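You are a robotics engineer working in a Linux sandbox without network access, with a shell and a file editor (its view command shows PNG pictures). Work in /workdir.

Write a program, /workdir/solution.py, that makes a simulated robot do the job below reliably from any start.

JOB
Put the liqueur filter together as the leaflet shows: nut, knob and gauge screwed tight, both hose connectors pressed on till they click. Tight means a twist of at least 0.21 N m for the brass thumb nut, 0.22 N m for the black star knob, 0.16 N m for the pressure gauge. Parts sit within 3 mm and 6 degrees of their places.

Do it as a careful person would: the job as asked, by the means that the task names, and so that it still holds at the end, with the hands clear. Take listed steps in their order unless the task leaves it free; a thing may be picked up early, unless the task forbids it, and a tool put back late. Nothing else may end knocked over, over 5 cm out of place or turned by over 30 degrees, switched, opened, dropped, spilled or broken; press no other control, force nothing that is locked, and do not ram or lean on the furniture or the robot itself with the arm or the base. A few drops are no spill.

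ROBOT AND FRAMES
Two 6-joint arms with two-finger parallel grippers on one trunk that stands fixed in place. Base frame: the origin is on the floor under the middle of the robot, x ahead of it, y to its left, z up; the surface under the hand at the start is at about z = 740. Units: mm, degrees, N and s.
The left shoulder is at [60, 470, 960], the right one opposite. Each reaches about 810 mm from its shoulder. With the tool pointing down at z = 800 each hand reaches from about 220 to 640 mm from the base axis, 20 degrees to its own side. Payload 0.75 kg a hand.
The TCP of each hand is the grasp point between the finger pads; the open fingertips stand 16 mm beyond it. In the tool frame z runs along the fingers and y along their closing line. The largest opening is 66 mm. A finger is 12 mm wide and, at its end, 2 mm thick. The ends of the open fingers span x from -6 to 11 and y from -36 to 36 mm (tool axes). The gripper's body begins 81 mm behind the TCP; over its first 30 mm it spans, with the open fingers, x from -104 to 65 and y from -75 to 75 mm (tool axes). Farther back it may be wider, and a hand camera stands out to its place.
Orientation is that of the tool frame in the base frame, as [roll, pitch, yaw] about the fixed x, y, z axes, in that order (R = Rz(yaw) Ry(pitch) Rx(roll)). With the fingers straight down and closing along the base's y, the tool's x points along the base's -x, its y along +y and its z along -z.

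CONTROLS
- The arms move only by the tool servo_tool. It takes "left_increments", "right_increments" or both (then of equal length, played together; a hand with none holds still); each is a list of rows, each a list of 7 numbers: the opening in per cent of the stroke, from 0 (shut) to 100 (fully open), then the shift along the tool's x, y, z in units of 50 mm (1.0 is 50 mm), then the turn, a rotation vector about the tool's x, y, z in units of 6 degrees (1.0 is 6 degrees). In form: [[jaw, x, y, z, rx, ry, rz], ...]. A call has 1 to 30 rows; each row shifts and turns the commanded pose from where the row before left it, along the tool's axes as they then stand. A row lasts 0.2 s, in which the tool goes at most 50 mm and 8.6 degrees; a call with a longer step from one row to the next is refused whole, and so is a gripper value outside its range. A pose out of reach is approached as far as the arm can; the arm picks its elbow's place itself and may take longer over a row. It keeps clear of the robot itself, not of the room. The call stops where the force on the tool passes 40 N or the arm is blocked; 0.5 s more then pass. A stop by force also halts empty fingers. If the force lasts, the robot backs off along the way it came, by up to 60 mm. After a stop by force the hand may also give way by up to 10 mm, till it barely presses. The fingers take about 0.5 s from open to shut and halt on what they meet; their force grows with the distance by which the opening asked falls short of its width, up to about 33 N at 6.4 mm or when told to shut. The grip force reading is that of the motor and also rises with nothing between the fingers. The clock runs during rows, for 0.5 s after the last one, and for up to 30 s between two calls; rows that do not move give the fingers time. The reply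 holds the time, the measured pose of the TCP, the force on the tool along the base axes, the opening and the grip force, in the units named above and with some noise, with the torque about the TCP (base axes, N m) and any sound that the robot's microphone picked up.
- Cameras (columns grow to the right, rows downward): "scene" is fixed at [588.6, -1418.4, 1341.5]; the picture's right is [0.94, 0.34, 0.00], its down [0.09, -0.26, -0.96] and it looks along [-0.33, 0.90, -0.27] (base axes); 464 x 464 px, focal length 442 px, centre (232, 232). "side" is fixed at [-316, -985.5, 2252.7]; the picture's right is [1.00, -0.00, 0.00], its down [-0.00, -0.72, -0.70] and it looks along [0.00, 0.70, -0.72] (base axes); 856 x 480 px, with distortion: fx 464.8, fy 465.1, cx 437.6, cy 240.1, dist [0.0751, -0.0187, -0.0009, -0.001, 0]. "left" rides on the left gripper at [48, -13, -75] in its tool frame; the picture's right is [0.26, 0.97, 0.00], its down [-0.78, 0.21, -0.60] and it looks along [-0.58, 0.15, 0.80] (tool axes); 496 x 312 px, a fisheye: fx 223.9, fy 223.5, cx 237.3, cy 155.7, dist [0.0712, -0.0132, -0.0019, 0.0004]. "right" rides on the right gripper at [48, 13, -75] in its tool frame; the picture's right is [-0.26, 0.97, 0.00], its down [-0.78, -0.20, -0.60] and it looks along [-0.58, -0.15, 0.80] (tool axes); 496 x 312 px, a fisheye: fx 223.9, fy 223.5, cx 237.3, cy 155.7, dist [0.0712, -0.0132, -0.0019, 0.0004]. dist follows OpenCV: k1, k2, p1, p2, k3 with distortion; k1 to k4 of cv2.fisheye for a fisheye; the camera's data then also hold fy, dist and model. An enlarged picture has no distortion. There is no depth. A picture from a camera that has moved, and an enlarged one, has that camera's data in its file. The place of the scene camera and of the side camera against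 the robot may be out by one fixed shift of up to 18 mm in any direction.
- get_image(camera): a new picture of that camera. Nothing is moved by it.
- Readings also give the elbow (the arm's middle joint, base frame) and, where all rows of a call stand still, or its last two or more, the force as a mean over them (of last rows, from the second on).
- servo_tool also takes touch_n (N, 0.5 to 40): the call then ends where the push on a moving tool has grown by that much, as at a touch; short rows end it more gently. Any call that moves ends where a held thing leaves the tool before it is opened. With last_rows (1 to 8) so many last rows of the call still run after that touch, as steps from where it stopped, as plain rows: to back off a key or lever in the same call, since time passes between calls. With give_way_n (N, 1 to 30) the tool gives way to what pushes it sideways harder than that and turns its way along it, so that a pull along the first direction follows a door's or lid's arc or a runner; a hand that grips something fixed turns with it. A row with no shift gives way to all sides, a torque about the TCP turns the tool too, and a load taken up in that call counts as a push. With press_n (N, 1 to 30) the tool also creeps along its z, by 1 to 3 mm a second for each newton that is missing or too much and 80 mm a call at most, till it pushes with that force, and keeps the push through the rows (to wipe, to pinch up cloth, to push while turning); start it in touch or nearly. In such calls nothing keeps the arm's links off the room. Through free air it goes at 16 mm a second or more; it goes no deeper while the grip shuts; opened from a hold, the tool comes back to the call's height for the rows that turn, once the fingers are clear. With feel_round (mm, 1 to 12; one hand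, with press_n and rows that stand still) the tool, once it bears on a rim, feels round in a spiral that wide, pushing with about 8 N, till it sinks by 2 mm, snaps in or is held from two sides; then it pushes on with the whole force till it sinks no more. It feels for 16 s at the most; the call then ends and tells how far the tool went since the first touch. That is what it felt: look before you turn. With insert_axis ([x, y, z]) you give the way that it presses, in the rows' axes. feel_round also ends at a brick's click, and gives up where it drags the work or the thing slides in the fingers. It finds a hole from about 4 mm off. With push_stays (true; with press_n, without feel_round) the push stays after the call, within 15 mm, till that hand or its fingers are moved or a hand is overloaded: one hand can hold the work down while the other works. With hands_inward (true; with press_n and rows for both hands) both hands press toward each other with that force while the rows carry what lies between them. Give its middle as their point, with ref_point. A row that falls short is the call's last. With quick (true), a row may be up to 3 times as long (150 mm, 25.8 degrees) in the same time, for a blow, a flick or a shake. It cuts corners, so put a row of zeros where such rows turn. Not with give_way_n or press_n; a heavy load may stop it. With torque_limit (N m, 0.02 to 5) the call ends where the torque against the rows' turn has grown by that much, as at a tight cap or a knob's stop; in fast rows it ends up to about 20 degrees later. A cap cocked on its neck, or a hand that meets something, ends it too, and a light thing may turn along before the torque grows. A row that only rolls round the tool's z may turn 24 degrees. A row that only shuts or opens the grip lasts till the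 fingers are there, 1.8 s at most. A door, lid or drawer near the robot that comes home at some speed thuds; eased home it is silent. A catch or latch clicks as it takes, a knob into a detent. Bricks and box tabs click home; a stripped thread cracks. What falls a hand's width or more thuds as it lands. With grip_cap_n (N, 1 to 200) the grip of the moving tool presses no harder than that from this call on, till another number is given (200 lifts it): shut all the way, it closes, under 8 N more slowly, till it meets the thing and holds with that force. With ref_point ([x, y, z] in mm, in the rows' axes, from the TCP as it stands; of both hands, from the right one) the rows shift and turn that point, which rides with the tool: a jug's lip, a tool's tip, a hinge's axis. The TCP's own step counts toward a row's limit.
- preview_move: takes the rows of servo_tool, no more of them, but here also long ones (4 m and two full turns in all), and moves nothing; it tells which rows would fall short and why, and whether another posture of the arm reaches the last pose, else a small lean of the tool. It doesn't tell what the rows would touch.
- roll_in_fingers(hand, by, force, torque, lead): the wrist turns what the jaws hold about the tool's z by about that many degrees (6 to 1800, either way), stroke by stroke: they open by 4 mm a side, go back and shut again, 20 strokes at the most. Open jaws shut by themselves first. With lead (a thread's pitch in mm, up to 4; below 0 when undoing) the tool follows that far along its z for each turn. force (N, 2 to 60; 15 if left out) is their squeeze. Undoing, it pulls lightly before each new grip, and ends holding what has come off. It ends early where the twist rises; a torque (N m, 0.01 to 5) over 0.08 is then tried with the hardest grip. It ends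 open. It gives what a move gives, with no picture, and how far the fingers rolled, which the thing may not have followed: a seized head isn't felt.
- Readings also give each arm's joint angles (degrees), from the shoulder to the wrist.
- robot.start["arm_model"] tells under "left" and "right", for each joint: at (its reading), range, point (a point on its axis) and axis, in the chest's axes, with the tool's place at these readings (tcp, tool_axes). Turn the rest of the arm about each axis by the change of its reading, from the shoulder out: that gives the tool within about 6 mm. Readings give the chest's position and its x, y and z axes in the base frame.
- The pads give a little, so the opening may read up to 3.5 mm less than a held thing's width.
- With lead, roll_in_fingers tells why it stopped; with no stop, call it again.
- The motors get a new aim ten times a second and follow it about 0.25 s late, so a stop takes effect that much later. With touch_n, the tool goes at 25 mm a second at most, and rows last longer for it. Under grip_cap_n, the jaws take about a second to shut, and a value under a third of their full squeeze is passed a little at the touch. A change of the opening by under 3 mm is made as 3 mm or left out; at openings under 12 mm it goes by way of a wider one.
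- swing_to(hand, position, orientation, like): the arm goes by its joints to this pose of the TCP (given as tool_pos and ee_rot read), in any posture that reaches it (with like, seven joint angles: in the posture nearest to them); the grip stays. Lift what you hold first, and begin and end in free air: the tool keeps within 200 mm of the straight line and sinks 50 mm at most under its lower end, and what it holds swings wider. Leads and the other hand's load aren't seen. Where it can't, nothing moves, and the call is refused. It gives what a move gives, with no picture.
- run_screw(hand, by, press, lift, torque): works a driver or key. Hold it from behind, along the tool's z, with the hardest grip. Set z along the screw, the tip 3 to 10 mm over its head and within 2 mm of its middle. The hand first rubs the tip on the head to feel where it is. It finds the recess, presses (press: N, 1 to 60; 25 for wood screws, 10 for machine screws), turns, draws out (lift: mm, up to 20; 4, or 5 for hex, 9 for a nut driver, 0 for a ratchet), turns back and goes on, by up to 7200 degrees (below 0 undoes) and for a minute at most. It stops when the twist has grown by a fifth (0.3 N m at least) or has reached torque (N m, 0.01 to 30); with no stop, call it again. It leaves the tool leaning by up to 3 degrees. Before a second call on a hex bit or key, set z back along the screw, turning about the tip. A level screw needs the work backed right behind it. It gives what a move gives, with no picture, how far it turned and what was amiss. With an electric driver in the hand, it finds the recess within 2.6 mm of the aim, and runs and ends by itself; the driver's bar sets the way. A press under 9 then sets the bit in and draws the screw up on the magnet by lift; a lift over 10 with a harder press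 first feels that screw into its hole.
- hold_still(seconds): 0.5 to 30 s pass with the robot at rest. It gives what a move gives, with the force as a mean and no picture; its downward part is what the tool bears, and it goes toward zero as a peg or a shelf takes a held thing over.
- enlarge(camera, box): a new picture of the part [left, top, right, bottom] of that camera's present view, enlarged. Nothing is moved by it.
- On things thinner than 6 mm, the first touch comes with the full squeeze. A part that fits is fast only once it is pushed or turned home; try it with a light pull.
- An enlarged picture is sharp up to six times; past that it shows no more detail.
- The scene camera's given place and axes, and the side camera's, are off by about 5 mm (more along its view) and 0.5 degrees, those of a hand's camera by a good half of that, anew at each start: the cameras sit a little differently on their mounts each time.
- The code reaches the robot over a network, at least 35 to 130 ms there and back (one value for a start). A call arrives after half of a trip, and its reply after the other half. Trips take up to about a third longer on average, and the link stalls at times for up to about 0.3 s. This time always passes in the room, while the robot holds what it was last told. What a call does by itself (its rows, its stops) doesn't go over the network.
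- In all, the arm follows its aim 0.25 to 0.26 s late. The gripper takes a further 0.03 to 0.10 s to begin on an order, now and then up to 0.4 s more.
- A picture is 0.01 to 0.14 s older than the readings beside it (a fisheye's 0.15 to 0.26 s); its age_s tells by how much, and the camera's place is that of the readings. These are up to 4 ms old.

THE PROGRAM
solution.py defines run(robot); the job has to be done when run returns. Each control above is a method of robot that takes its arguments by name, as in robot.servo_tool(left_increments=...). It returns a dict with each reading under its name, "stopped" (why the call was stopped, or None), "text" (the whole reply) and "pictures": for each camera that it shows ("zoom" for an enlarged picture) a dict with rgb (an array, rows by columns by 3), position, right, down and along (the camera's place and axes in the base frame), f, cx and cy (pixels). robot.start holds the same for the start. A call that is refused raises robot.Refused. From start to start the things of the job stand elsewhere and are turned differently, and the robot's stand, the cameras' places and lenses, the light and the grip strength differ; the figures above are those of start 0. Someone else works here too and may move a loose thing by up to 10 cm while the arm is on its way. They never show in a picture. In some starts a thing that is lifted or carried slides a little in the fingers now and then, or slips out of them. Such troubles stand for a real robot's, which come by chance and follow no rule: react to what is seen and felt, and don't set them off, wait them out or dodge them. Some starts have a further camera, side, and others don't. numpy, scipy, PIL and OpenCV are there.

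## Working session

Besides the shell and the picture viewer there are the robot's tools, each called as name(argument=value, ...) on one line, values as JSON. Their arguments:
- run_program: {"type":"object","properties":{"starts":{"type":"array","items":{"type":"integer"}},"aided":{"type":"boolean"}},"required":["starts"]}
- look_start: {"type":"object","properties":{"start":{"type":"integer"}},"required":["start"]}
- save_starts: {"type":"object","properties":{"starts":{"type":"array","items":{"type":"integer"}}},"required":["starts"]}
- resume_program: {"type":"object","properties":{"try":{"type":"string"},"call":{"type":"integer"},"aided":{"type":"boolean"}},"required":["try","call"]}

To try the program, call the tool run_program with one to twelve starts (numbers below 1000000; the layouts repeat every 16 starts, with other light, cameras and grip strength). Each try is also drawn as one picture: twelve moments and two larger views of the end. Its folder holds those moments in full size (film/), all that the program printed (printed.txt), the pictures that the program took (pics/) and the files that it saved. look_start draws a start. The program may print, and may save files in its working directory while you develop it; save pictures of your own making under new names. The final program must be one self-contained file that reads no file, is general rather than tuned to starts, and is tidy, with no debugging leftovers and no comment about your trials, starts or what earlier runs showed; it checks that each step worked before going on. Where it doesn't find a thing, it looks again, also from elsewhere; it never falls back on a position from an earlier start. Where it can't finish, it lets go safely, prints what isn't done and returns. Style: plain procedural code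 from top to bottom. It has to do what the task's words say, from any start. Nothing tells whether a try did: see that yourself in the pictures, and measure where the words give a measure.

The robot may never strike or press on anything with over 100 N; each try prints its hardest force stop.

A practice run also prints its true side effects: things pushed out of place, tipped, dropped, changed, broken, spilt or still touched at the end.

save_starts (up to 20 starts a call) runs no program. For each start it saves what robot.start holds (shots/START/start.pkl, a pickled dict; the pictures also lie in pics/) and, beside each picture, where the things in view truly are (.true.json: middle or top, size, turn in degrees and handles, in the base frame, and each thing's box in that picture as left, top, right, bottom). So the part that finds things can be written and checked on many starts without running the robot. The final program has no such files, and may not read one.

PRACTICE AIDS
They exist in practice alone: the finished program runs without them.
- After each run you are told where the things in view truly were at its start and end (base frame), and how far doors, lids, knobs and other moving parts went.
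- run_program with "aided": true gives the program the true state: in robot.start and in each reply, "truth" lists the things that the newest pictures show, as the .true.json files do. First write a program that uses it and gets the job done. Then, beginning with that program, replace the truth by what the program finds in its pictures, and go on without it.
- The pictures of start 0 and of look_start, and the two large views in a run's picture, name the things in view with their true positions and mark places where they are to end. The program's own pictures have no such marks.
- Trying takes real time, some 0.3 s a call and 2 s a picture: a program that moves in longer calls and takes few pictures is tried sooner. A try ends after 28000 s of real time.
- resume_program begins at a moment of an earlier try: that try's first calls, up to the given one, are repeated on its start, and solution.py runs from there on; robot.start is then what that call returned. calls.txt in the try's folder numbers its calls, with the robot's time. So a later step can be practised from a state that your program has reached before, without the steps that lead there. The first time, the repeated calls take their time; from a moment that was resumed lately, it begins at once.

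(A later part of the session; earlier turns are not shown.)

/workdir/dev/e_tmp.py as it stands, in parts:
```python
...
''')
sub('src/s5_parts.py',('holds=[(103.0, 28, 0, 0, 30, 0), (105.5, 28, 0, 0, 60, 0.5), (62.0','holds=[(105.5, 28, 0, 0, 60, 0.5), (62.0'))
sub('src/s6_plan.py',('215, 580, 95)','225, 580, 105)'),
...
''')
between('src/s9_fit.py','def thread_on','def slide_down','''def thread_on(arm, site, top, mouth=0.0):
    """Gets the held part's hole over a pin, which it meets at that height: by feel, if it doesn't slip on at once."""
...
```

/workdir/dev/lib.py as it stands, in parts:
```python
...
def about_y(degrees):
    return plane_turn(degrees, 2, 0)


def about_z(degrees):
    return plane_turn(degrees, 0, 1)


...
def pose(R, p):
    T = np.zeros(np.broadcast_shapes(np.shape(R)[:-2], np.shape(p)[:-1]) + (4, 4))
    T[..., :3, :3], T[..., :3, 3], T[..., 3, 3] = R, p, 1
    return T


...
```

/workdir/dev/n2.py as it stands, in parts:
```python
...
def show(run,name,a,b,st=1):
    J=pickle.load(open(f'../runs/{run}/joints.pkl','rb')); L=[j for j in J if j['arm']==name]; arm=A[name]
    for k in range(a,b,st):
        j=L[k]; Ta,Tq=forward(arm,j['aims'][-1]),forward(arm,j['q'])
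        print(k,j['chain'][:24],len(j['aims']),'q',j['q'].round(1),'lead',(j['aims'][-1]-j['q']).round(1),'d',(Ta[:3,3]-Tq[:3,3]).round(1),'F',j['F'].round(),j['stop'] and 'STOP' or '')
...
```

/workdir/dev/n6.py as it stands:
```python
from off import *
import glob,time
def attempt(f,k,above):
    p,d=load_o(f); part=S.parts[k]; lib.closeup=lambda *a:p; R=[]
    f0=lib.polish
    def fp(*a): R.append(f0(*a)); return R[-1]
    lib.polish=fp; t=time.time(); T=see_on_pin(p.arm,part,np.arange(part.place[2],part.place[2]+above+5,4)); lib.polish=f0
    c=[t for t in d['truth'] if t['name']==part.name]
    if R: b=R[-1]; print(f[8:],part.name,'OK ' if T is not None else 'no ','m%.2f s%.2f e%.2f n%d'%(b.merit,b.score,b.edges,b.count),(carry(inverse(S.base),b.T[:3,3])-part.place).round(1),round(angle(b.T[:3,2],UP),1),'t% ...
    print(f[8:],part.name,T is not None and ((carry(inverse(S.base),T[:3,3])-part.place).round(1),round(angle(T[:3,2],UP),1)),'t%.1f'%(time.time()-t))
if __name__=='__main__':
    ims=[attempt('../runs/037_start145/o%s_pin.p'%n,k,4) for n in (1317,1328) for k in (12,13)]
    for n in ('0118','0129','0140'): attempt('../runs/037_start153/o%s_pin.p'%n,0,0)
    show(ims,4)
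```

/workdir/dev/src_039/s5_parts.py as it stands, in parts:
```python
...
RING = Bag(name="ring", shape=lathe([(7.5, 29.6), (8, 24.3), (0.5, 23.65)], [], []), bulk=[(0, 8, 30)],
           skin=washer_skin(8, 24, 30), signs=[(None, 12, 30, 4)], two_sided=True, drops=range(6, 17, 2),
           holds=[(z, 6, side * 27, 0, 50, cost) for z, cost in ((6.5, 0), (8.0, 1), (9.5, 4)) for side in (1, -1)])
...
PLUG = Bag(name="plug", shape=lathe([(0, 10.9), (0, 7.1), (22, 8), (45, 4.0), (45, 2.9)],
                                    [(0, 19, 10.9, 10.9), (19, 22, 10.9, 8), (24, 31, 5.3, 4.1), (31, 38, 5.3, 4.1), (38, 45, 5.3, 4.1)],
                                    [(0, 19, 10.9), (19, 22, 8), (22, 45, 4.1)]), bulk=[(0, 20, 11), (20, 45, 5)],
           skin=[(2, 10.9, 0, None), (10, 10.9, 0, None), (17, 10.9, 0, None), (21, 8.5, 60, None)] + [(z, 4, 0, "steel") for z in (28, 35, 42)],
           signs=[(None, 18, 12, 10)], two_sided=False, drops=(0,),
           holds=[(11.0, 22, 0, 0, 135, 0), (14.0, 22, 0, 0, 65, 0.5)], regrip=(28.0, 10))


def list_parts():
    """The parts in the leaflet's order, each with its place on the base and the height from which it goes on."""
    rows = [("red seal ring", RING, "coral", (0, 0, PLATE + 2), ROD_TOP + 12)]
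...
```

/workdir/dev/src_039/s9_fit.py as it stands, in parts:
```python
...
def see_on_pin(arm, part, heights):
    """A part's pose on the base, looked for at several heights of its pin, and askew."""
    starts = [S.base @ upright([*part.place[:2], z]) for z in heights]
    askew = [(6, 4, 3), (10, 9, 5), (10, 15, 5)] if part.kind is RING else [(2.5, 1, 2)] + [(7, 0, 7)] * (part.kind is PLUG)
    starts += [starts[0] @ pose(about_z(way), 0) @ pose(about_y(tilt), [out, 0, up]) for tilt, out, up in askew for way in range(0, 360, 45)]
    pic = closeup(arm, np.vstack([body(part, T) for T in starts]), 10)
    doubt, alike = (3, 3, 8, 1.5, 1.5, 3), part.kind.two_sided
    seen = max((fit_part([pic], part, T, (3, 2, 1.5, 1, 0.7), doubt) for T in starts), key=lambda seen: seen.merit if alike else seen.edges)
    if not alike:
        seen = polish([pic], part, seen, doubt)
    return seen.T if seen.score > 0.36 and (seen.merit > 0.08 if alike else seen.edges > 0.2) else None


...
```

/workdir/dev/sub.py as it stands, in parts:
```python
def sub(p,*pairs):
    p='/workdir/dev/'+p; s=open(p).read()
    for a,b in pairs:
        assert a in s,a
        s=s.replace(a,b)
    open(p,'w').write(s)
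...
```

View /workdir/dev/v.png

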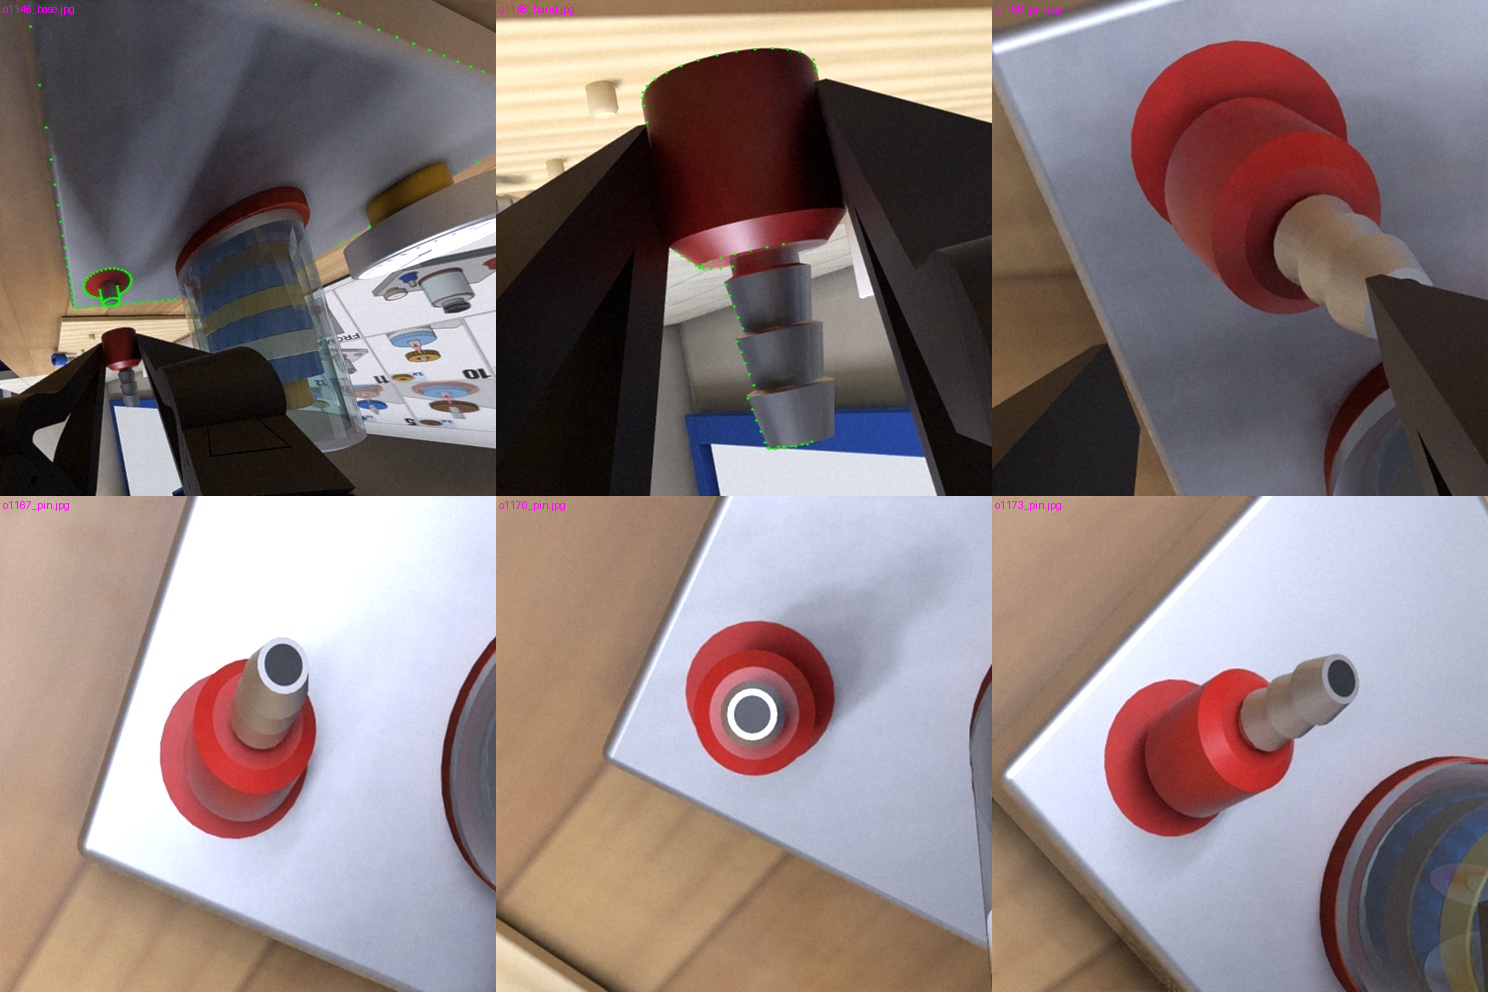

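```bash
cd /workdir; awk '/DONE 11/{f=1} f' runs/039_start166/log.txt | grep -v "overlook\|park<\|look_round" | cut -c1-150 | sed -n 12,150p
```

```text
  942 1416s r set_jaw<take<deliver r4 T[ 172.6 -118.4   22.4] F[-3. -2.  1.] Tz0.01 w20.7  
  943 1418s r glide<take<deliver r8 P[ 184.8 -105.7   20.9] F[ 4.  2. -2.] Tz-0.02 w20.7  
  944 1420s r glide<rise<lift_clear r6 P[ 182.6 -106.2   59.3] F[ 1. -0. -2.] Tz-0.02 w20.7  
HAND True m0.26 s0.56 G[-6.6 -0.2  6.5] ax[-0.93 -0.01 -0.37] 
  948 1431s r travel<hover<set_on r47 P[-26.3 -67.1  61.1] F[-3. -1.  1.] Tz0.10 w20.7  
BASE (array([397.8, -17.7, 741. ]), np.float64(1.1), array([0.01, 0.  ])) []
  950 1432s r travel<hover<set_on r4 P[-67.6 -28.3  57. ] F[ 3.  3. -2.] Tz0.02 w20.7  
HAND True m0.21 s0.51 G[-6.3 -0.3  6.1] ax[-0.93 -0.01 -0.36] 
  952 1434s r glide<line_up<thread_on r4 P[-65.9 -28.   49.3] F[-3. -1.  1.] Tz0.03 w20.7  
  953 1436s r creep<line_up<thread_on r5 P[-65.8 -28.1  45. ] F[-2. -2.  2.] Tz0.07 w20.7  
  954 1437s r creep<line_up<thread_on r3 P[-66.  -28.3  40.7] F[-2. -2.  1.] Tz0.04 w20.7  
  955 1439s r creep<thread_on<put_on r11 P[-65.9 -28.   38.9] F[2. 1. 2.] Tz0.02 w20.7 row 8 (right hand): the force on the tool changed by as much as
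  956 1441s r creep<thread_on<put_on r6 P[-65.7 -28.   38.9] F[-2. -4.  5.] Tz0.04 w20.7  
  957 1448s r feel_for_hole<thread_on<put_on r3 P[-63.1 -30.7  32.3] F[-1. -3.  8.] Tz0.03 w20.7 row 3 (right hand): it sank and bears again, or is he
PUT True 30.9 drop 0
  958 1450s r set_jaw<let_go<set_on r3 T[-58.2 -37.9  50.5] F[-1. -0.  0.] Tz-0.04 w30.8  
  959 1451s r glide<rise<let_go r4 T[-59.2 -38.3  88.8] F[ 2.  2. -2.] Tz-0.05 w30.8  
STATE on12 call 959
  960 1458s r travel<reach_round<press_home r30 T[-76.3 -33.6 134.8] F[-1. -3. -0.] Tz-0.08 w25.8  
BASE (array([396.4, -17.7, 740.9]), np.float64(1.6), array([0., 0.])) []
  962 1460s r glide<reach_round<press_home r5 T[-70.5 -25.2  95.9] F[0. 0. 1.] Tz0.06 w25.8  
PIN red hose connector m0.18 s0.70 (array([ 0.3, -0.1,  7.7]), np.float64(9.0)) 
  964 1462s r glide<reach_round<press_home r6 T[-60.6 -25.3  89.5] F[-1. -1. 15.] Tz0.02 w25.8  
  965 1464s r bear<relax<settle r8 T[-60.7 -25.1  89.7] F[-1.  0.  7.] Tz0.02 w26.0  
  966 1466s r bear<relax<settle r6 T[-60.8 -25.8  89.8] F[-1. -1. -0.] Tz-0.02 w25.8  
TROUBLE the fingers don't get round it centre<reach_round<press_home
  967 1468s r glide<leave<free_hands r7 T[-71.8 -28.7 156.1] F[ 0.  1. -1.] Tz0.04 w25.8  
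  968 1470s r travel<look_down_on<find_base r6 T[-40.9  -6.6 230. ] F[-2. -3. -1.] Tz0.02 w25.8  
  969 1471s r set_jaw<look_down_on<find_base r3 T[-40.7  -6.3 230. ] F[-3. -4. -1.] Tz-0.05 w65.8  
  971 1474s r travel<look_down_on<sightings_of r8 T[-40.3 -32.5 183.2] F[-1. -2.  0.] Tz0.04 w65.8  
BASE (array([396.3, -16.9, 739.9]), np.float64(1.7), array([-0.01,  0.  ])) []
PIN red hose connector m0.15 s0.33 None 
  974 1476s r travel<look_down_on<sightings_of r4 T[-112.7  -33.1  196. ] F[ 1.  4. -0.] Tz-0.04 w65.8  
BASE (array([396. , -17.4, 740.2]), np.float64(1.7), array([-0.,  0.])) []
PIN red hose connector m0.10 s0.33 None 
  977 1480s r travel<look_down_on<sightings_of r10 T[-83.   -1.4 162.1] F[-3. -4. -0.] Tz-0.03 w65.8  
BASE (array([396.8, -17.7, 739.9]), np.float64(1.6), array([-0.,  0.])) []
PIN red hose connector m0.10 s0.25 None 
TROUBLE it was not found find_again<take<deliver
  1024 1537s l bear<relax<free_hands r4 T[-64.6  41.8 284.1] F[-2.  3. -1.] Tz-0.03 w66.0  
  1025 1539s l bear<relax<free_hands r4 T[-65.2  43.1 283.6] F[-1.  2. -0.] Tz-0.00 w66.0  
  1026 1541s l glide<leave<free_hands r6 T[-68.3  44.3 339.8] F[-2.  4. -2.] Tz-0.06 w66.0  
  1028 1550s r travel<look_down_on<find_base r18 T[-43.2  -6.3 223.2] F[-3. -4. -1.] Tz-0.02 w65.8  
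  1030 1553s r travel<look_down_on<sightings_of r8 T[-38.8 -31.8 183.5] F[-1. -1.  1.] Tz0.02 w65.8  
BASE (array([396.4, -16.9, 739.9]), np.float64(1.7), array([-0.01,  0.  ])) []
PIN red hose connector m0.15 s0.34 None 
  1033 1555s r travel<look_down_on<sightings_of r4 T[-111.9  -33.8  193.7] F[ 1.  4. -0.] Tz-0.02 w65.8  
BASE (array([396.2, -17.6, 739.9]), np.float64(1.7), array([-0.,  0.])) []
PIN red hose connector m0.10 s0.24 None 
  1036 1558s r travel<look_down_on<sightings_of r10 T[-83.8  -0.6 163.3] F[-3. -4. -0.] Tz-0.01 w65.8  
BASE (array([396.7, -17.5, 739.9]), np.float64(1.6), array([-0.,  0.])) []
PIN red hose connector m0.10 s0.31 None 
TROUBLE it was not found find_again<take<deliver
  1082 1614s l glide<leave<free_hands r7 T[-60.1  57.5 236.8] F[ 0.  0. -1.] Tz0.06 w66.0  
  1084 1622s r travel<look_down_on<find_base r18 T[-44.2  -4.6 222.5] F[-3. -4. -1.] Tz-0.10 w65.8  
  1086 1625s r travel<look_down_on<sightings_of r8 T[-40.8 -31.  184.1] F[-0. -0.  1.] Tz0.04 w65.8  
BASE (array([396.4, -17. , 740. ]), np.float64(1.6), array([-0.01,  0.  ])) []
PIN red hose connector m0.16 s0.37 (array([-0.2,  0.2,  3.9]), np.float64(4.9)) 
  1089 1628s r travel<reach_round<press_home r8 T[-75.7 -30.8 134.6] F[ 2.  3. -1.] Tz-0.01 w25.8  
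BASE (array([396.4, -17.6, 740.9]), np.float64(1.7), array([0., 0.])) []
  1091 1630s r glide<reach_round<press_home r6 T[-70.4 -28.9  94.2] F[0. 0. 1.] Tz0.01 w25.8  
PIN red hose connector m0.18 s0.45 (array([-0.3, -0.2,  8.4]), np.float64(12.7)) 
  1093 1632s r glide<reach_round<press_home r6 T[-62.  -30.5  74.3] F[-2. -3.  1.] Tz0.04 w25.8  
  1094 1633s r steer<settle<centre r2 T[-59.8 -29.6  74.6] F[ 0. -1.  1.] Tz0.03 w25.8  
  1095 1634s r steer<settle<centre r2 T[-60.8 -30.9  74.4] F[-2. -3.  1.] Tz0.04 w25.8  
  1096 1635s r set_jaw<press_home<fit_in r4 T[-61.4 -29.9  74.6] F[-2. -1.  0.] Tz0.01 w9.4  
  1097 1636s r steer<press_home<fit_in r2 T[-61.3 -29.3  74.5] F[1. 0. 6.] Tz0.00 w9.2  
  1098 1638s r steer<press_home<fit_in r2 T[-61.2 -29.3  74.5] F[2. 0. 3.] Tz-0.01 w9.2  
  1099 1638s r steer<press_home<fit_in r2 T[-61.2 -29.3  74.5] F[2. 1. 4.] Tz0.03 w9.2  
  1100 1640s r bear<press_home<fit_in r4 T[-61.2 -29.4  74.6] F[2. 1. 5.] Tz0.01 w9.2  
  1101 1641s r bear<press_home<fit_in r4 T[-61.2 -29.4  74.6] F[1. 1. 4.] Tz0.02 w9.2  
  1102 1643s r bear<press_home<fit_in r6 T[-61.  -29.4  74.4] F[-1. -0. 13.] Tz0.07 w9.2  
  1103 1645s r bear<press_home<fit_in r5 T[-60.5 -29.4  73.8] F[ 1.  2. 15.] Tz-0.00 w9.2  
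  1104 1646s r bear<press_home<fit_in r5 T[-60.5 -29.2  73.7] F[ 0. -1. 21.] Tz0.09 w9.2  
  1105 1648s r bear<press_home<fit_in r5 T[-60.4 -29.3  73.6] F[-0. -0. 24.] Tz0.07 w9.2  
  1106 1649s r bear<press_home<fit_in r4 T[-60.5 -29.4  73.5] F[ 0.  0. 25.] Tz0.03 w9.2  
  1107 1651s r bear<press_home<fit_in r5 T[-60.5 -29.4  73.1] F[ 1.  1. 28.] Tz0.10 w9.2  
  1108 1652s r bear<press_home<fit_in r4 T[-60.5 -29.5  72.9] F[-0.  0. 29.] Tz0.12 w9.2  
  1109 1654s r bear<press_home<fit_in r5 T[-60.4 -29.7  72.9] F[-1. -1. 33.] Tz0.05 w9.2  
  1110 1655s r bear<press_home<fit_in r4 T[-60.3 -29.8  72.8] F[-1. -1. 35.] Tz0.14 w9.2  
  1111 1659s r bear<relax<press_home r14 T[-60.7 -29.7  72.8] F[-1. -2.  8.] Tz-0.01 w9.2  
  1112 1660s r bear<relax<press_home r5 T[-60.8 -29.7  72.9] F[-0. -0.  2.] Tz-0.02 w9.2  
  1113 1661s r steer<press_home<fit_in r2 T[-60.6 -30.2  72.8] F[ 1. -1.  0.] Tz-0.06 w9.2  
  1114 1662s r steer<press_home<fit_in r2 T[-60.6 -30.4  72.9] F[1. 1. 6.] Tz-0.06 w9.2  
  1115 1664s r set_jaw<press_home<fit_in r3 T[-62.8 -28.9  72.6] F[ 0. -0.  1.] Tz-0.04 w19.2  
  1116 1666s r glide<leave<press_home r7 T[-63.8 -30.5 132. ] F[-0.  0. -2.] Tz0.02 w19.2  
TROUBLE it did not click press_home<fit_in
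  1117 1668s r glide<leave<free_hands r6 T[-71.7 -34.  199.2] F[ 0.  0. -1.] Tz0.07 w19.2  
  1118 1669s r travel<look_down_on<find_base r5 T[-39.8  -5.7 228.1] F[-3. -3. -1.] Tz0.03 w19.2  
  1119 1671s r set_jaw<look_down_on<find_base r3 T[-38.6  -5.3 228.6] F[-1. -2.  0.] Tz0.04 w66.0  
  1121 1674s r travel<look_down_on<sightings_of r8 T[-37.8 -31.5 185.1] F[-0. -0.  0.] Tz0.02 w66.0  
BASE (array([396.2, -17.2, 740. ]), np.float64(1.7), array([-0.01,  0.  ])) []
PIN red hose connector m0.13 s0.26 None 
  1124 1676s r travel<look_down_on<sightings_of r4 T[-115.   -31.3  194.6] F[2. 4. 0.] Tz-0.05 w66.0  
BASE (array([396. , -17.6, 740. ]), np.float64(1.7), array([-0.,  0.])) []
PIN red hose connector m0.19 s0.62 (array([-1.2,  0. ,  8.2]), np.float64(15.7)) 
  1127 1679s r travel<look_down_on<sightings_of r10 T[-81.   -3.  162.4] F[-2. -4. -1.] Tz-0.06 w66.0  
BASE (array([396.6, -17.8, 739.7]), np.float64(1.6), array([-0.,  0.])) []
PIN red hose connector m0.11 s0.33 None 
TROUBLE it was not found find_again<take<deliver
  1173 1736s l glide<leave<free_hands r7 T[-63.6  57.3 236.7] F[-0. -0. -2.] Tz0.02 w66.0  
  1175 1743s r travel<look_down_on<find_base r17 T[-39.8  -6.1 220.1] F[-3. -3. -1.] Tz0.01 w66.0  
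  1177 1746s r travel<look_down_on<sightings_of r8 T[-39.  -32.7 184.7] F[ 0. -0.  1.] Tz0.09 w66.0  
BASE (array([396.5, -17.2, 739.9]), np.float64(1.6), array([-0.01,  0.  ])) []
PIN red hose connector m0.17 s0.37 (array([-0.1,  0.3,  7.7]), np.float64(6.3)) 
  1180 1749s r travel<reach_round<press_home r8 T[-79.6 -28.9 133.1] F[ 2.  3. -1.] Tz-0.03 w26.0  
BASE (array([395.9, -17.7, 740.8]), np.float64(1.7), array([0., 0.])) []
  1182 1751s r glide<reach_round<press_home r6 T[-70.3 -29.6  94.1] F[-0.  0.  1.] Tz0.02 w26.0  
PIN red hose connector m0.21 s0.64 (array([ 0.4, -0.1,  6.2]), np.float64(16.6)) 
  1184 1753s r glide<reach_round<press_home r6 T[-58.7 -29.9  73.2] F[-2. -3.  0.] Tz0.06 w26.0  
  1185 1755s r set_jaw<press_home<fit_in r4 T[-58.9 -29.2  73.3] F[-3. -2.  2.] Tz0.01 w9.4  
  1186 1756s r steer<press_home<fit_in r2 T[-59.  -29.2  73.4] F[ 1. -1.  0.] Tz-0.01 w9.4  
  1187 1757s r steer<press_home<fit_in r2 T[-61.  -29.2  73.8] F[ 2. -0.  1.] Tz0.01 w9.2  
  1188 1758s r steer<press_home<fit_in r2 T[-61.1 -29.2  73.8] F[-0. -1.  2.] Tz-0.01 w9.2  
  1189 1759s r bear<press_home<fit_in r5 T[-61.1 -29.3  73.8] F[ 1. -0.  4.] Tz0.03 w9.2  
  1190 1761s r bear<press_home<fit_in r5 T[-61.  -29.3  73.8] F[1. 1. 8.] Tz0.03 w9.2  
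  1191 1762s r bear<press_home<fit_in r5 T[-61.  -29.4  73.4] F[-0.  1. 14.] Tz-0.01 w9.2  
  1192 1764s r bear<press_home<fit_in r5 T[-60.6 -29.5  73.5] F[ 1.  1. 17.] Tz0.02 w9.2  
  1193 1766s r bear<press_home<fit_in r4 T[-60.7 -29.6  73.5] F[-0. -0. 19.] Tz0.03 w9.2  
  1194 1767s r bear<press_home<fit_in r5 T[-60.3 -29.4  73.3] F[ 0. -0. 23.] Tz0.06 w9.2  
  1195 1769s r bear<press_home<fit_in r5 T[-59.9 -29.2  72.6] F[ 0.  1. 27.] Tz0.01 w9.2  
  1196 1770s r bear<press_home<fit_in r4 T[-59.8 -29.2  72.4] F[ 1.  1. 29.] Tz0.02 w9.2  
  1197 1772s r bear<press_home<fit_in r4 T[-59.8 -29.3  72.4] F[ 0.  1. 29.] Tz0.00 w9.2  
  1198 1773s r bear<press_home<fit_in r5 T[-59.9 -29.4  71.7] F[ 0.  0. 31.] Tz0.06 w9.4  
  1199 1774s r bear<press_home<fit_in r4 T[-59.7 -29.1  71.1] F[ 1.  1. 33.] Tz0.01 w9.4  
  1200 1778s r bear<relax<press_home r13 T[-59.9 -28.9  71.4] F[-2. -1.  8.] Tz-0.05 w9.2  
  1201 1780s r bear<relax<press_home r6 T[-60.1 -28.8  71.5] F[-1. -1.  2.] Tz0.00 w9.2  
  1202 1780s r steer<press_home<fit_in r2 T[-60.6 -28.9  71.5] F[ 1. -1.  1.] Tz-0.04 w9.2  
  1203 1782s r steer<press_home<fit_in r2 T[-62.2 -29.   71.9] F[ 3. -0.  3.] Tz-0.05 w9.2  
  1204 1783s r set_jaw<press_home<fit_in r3 T[-66.9 -28.1  70.7] F[1. 1. 1.] Tz-0.01 w19.2  
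  1205 1785s r glide<leave<press_home r7 T[-74.7 -30.6 130.7] F[ 0.  0. -2.] Tz0.03 w19.2  
TROUBLE it did not click press_home<fit_in
  1206 1787s r glide<leave<free_hands r6 T[-80.8 -32.2 198. ] F[ 0. -0. -1.] Tz0.00 w19.2  
  1207 1788s r travel<look_down_on<find_base r5 T[-39.2  -7.5 226.6] F[-3. -3. -0.] Tz0.04 w19.2  
  1208 1790s r set_jaw<look_down_on<find_base r3 T[-39.4  -7.7 226.9] F[-3. -4. -1.] Tz0.03 w65.6  
  1210 1793s r travel<look_down_on<sightings_of r8 T[-39.7 -30.4 187.1] F[-1. -1.  1.] Tz0.05 w65.6  
BASE (array([396.3, -17.1, 739.9]), np.float64(1.7), array([-0.01,  0.  ])) []
PIN red hose connector m0.14 s0.50 (array([ 2.4, -3. ,  5.9]), np.float64(5.8)) 
  1213 1796s r travel<reach_round<press_home r8 T[-77.  -30.6 132.1] F[ 2.  3. -1.] Tz-0.04 w25.7  
```

```bash
cd /workdir; awk '/^  1213 /{f=1} f' runs/039_start166/log.txt | cut -c1-150 | sed -n 1,24p; cd dev; cat > /tmp/e4.py <<'E'
import sys; sys.path.insert(0,'/workdir/dev')
from sub import *
sub('src/s9_fit.py',
 ("""    askew = [(6, 4, 3), (10, 9, 5), (10, 15, 5)] if part.kind is RING else [(2.5, 1, 2)] + [(7, 0, 7)] * (part.kind is PLUG)
    starts += [starts[0] @ pose(about_z(way), 0) @ pose(about_y(tilt), [out, 0, up]) for tilt, out, up in askew for way in range(0, 360, 45)]
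""","""    starts += [starts[0] @ pose(about_z(way), 0) @ pose(about_y(tilt), [out, 0, up])
               for tilt, out, up in ASKEW.get(part.kind.name, [(2.5, 1, 2)]) for way in np.arange(0, 360, min(45, 240 / tilt))]
"""))
sub('src/s5_parts.py',("""regrip=(28.0, 10))
""","""regrip=(28.0, 10))

# Ways in which a part may hang askew on its pin: tilt, offset and height over its place.
ASKEW = {"ring": [(6, 4, 3), (10, 9, 5), (10, 15, 5)], "plug": [(3, 0, 0)] + [(tilt, 0, 7) for tilt in (4, 8, 12, 16, 20)]}
"""))
E
python3 /tmp/e4.py; cd ..; python3 dev/build.py; cd dev; cat > n8.py <<'E'
from n6 import *
ims=[attempt('../runs/039_start163/o%s_pin.p'%n,12,4) for n in (1160,1167,1170,1173)]
ims+=[attempt('../runs/039_start166/o%04d_pin.p'%n,12,4) for n in (963,973,976,979,1092,1123,1183,1212)]
show(ims,4)
E
python3 n8.py
```

```text
  1213 1796s r travel<reach_round<press_home r8 T[-77.  -30.6 132.1] F[ 2.  3. -1.] Tz-0.04 w25.7  
BASE (array([396.4, -17.7, 740.7]), np.float64(1.7), array([0., 0.])) []
  1215 1798s r glide<reach_round<press_home r6 T[-72.4 -27.2  96.7] F[0. 0. 1.] Tz0.07 w25.7  
PIN red hose connector m0.22 s0.70 (array([ 0.2, -0.1,  6.3]), np.float64(7.5)) 
  1217 1800s r glide<reach_round<press_home r7 T[-63.  -29.7  71.6] F[-2. -3.  0.] Tz0.06 w25.7  
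  1218 1801s r steer<settle<centre r2 T[-61.7 -28.6  71.9] F[-2. -3.  2.] Tz0.04 w25.7  
  1219 1803s r set_jaw<press_home<fit_in r4 T[-61.7 -28.4  71.9] F[-2. -2.  1.] Tz0.05 w9.4  
  1220 1804s r steer<press_home<fit_in r2 T[-61.6 -28.3  71.9] F[-1. -3.  2.] Tz-0.04 w9.4  
  1221 1805s r steer<press_home<fit_in r2 T[-61.6 -28.4  72. ] F[ 0. -2.  1.] Tz-0.02 w9.4  
  1222 1806s r steer<press_home<fit_in r2 T[-61.5 -28.4  72. ] F[ 0. -0.  2.] Tz-0.02 w9.4  
  1223 1807s r bear<press_home<fit_in r5 T[-61.6 -28.5  72. ] F[0. 0. 3.] Tz0.01 w9.4  
  1224 1809s r bear<press_home<fit_in r5 T[-61.5 -28.5  71.9] F[0. 1. 8.] Tz0.01 w9.4  
  1225 1811s r bear<press_home<fit_in r5 T[-61.5 -28.4  71.8] F[-0. -1. 14.] Tz0.01 w9.4  
  1226 1812s r bear<press_home<fit_in r5 T[-61.5 -28.4  71.7] F[ 1.  0. 17.] Tz0.00 w9.4  
  1227 1814s r bear<press_home<fit_in r5 T[-61.9 -28.3  71.2] F[-1. -0. 19.] Tz0.03 w9.4  
  1228 1816s r bear<press_home<fit_in r5 T[-63.9 -28.8  66. ] F[ 1.  2. 19.] Tz0.10 w9.4  {'heard': 'snap'}
  1229 1818s r bear<relax<press_home r10 T[-64.1 -28.5  66.1] F[-0. -2.  6.] Tz0.01 w9.4  
  1230 1820s r bear<relax<press_home r5 T[-64.2 -28.6  66.2] F[-0.  1. -0.] Tz-0.07 w9.4  
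  1231 1821s r steer<press_home<fit_in r2 T[-64.1 -28.5  66.1] F[ 0. -0.  2.] Tz-0.03 w9.4  
  1232 1822s r steer<press_home<fit_in r2 T[-64.1 -28.5  66.1] F[-1. -1.  1.] Tz-0.07 w9.4  
  1233 1823s r set_jaw<press_home<fit_in r3 T[-64.9 -28.5  66.3] F[ 0. -1. -0.] Tz-0.06 w19.4  
  1234 1825s r glide<leave<press_home r7 T[-73.5 -30.6 132.2] F[ 0. -0. -2.] Tz-0.01 w19.4  
BASE (array([396.3, -17.5, 740.8]), np.float64(1.7), array([ 0., -0.])) []
PIN red hose connector m0.11 s0.46 (array([-0.5,  0. ,  1.5]), np.float64(2.2)) 
039_start163/o1160_pin.p red hose connector OK  m0.08 s0.62 e0.45 n89 [0.2 0.5 9. ] 22.0 t0.9 []
039_start163/o1167_pin.p red hose connector OK  m0.24 s0.69 e0.66 n117 [-0.2  0.1  8.7] 22.1 t0.8 []
039_start163/o1170_pin.p red hose connector OK  m0.36 s0.99 e0.48 n59 [-0.5  0.7  8.6] 22.4 t0.9 []
039_start163/o1173_pin.p red hose connector OK  m0.19 s0.66 e0.65 n120 [-0.7 -0.1 10.4] 21.5 t0.9 []
039_start166/o0963_pin.p red hose connector OK  m0.18 s0.71 e0.54 n93 [ 0.3 -0.1  7.6] 9.0 t1.0 []
039_start166/o0973_pin.p red hose connector OK  m0.17 s0.53 e0.50 n117 [-0.6  0.2  7.1] 18.2 t0.8 []
039_start166/o0976_pin.p red hose connector OK  m0.12 s0.67 e0.65 n119 [-0.9  0.1  7.7] 17.3 t0.8 []
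039_start166/o0979_pin.p red hose connector OK  m0.24 s0.72 e0.70 n119 [-0.8  1.   8.3] 17.1 t0.9 []
039_start166/o1092_pin.p red hose connector OK  m0.23 s0.66 e0.66 n127 [-0.1 -0.1  6.4] 17.8 t0.9 []
039_start166/o1123_pin.p red hose connector OK  m0.17 s0.55 e0.53 n117 [-0.7  0.1  7.1] 17.1 t0.8 []
039_start166/o1183_pin.p red hose connector OK  m0.21 s0.72 e0.72 n126 [ 0.3 -0.1  6.7] 16.0 t0.9 []
039_start166/o1212_pin.p red hose connector OK  m0.20 s0.75 e0.62 n101 [-0.4 -0.1  6.2] 8.7 t0.9 []
```

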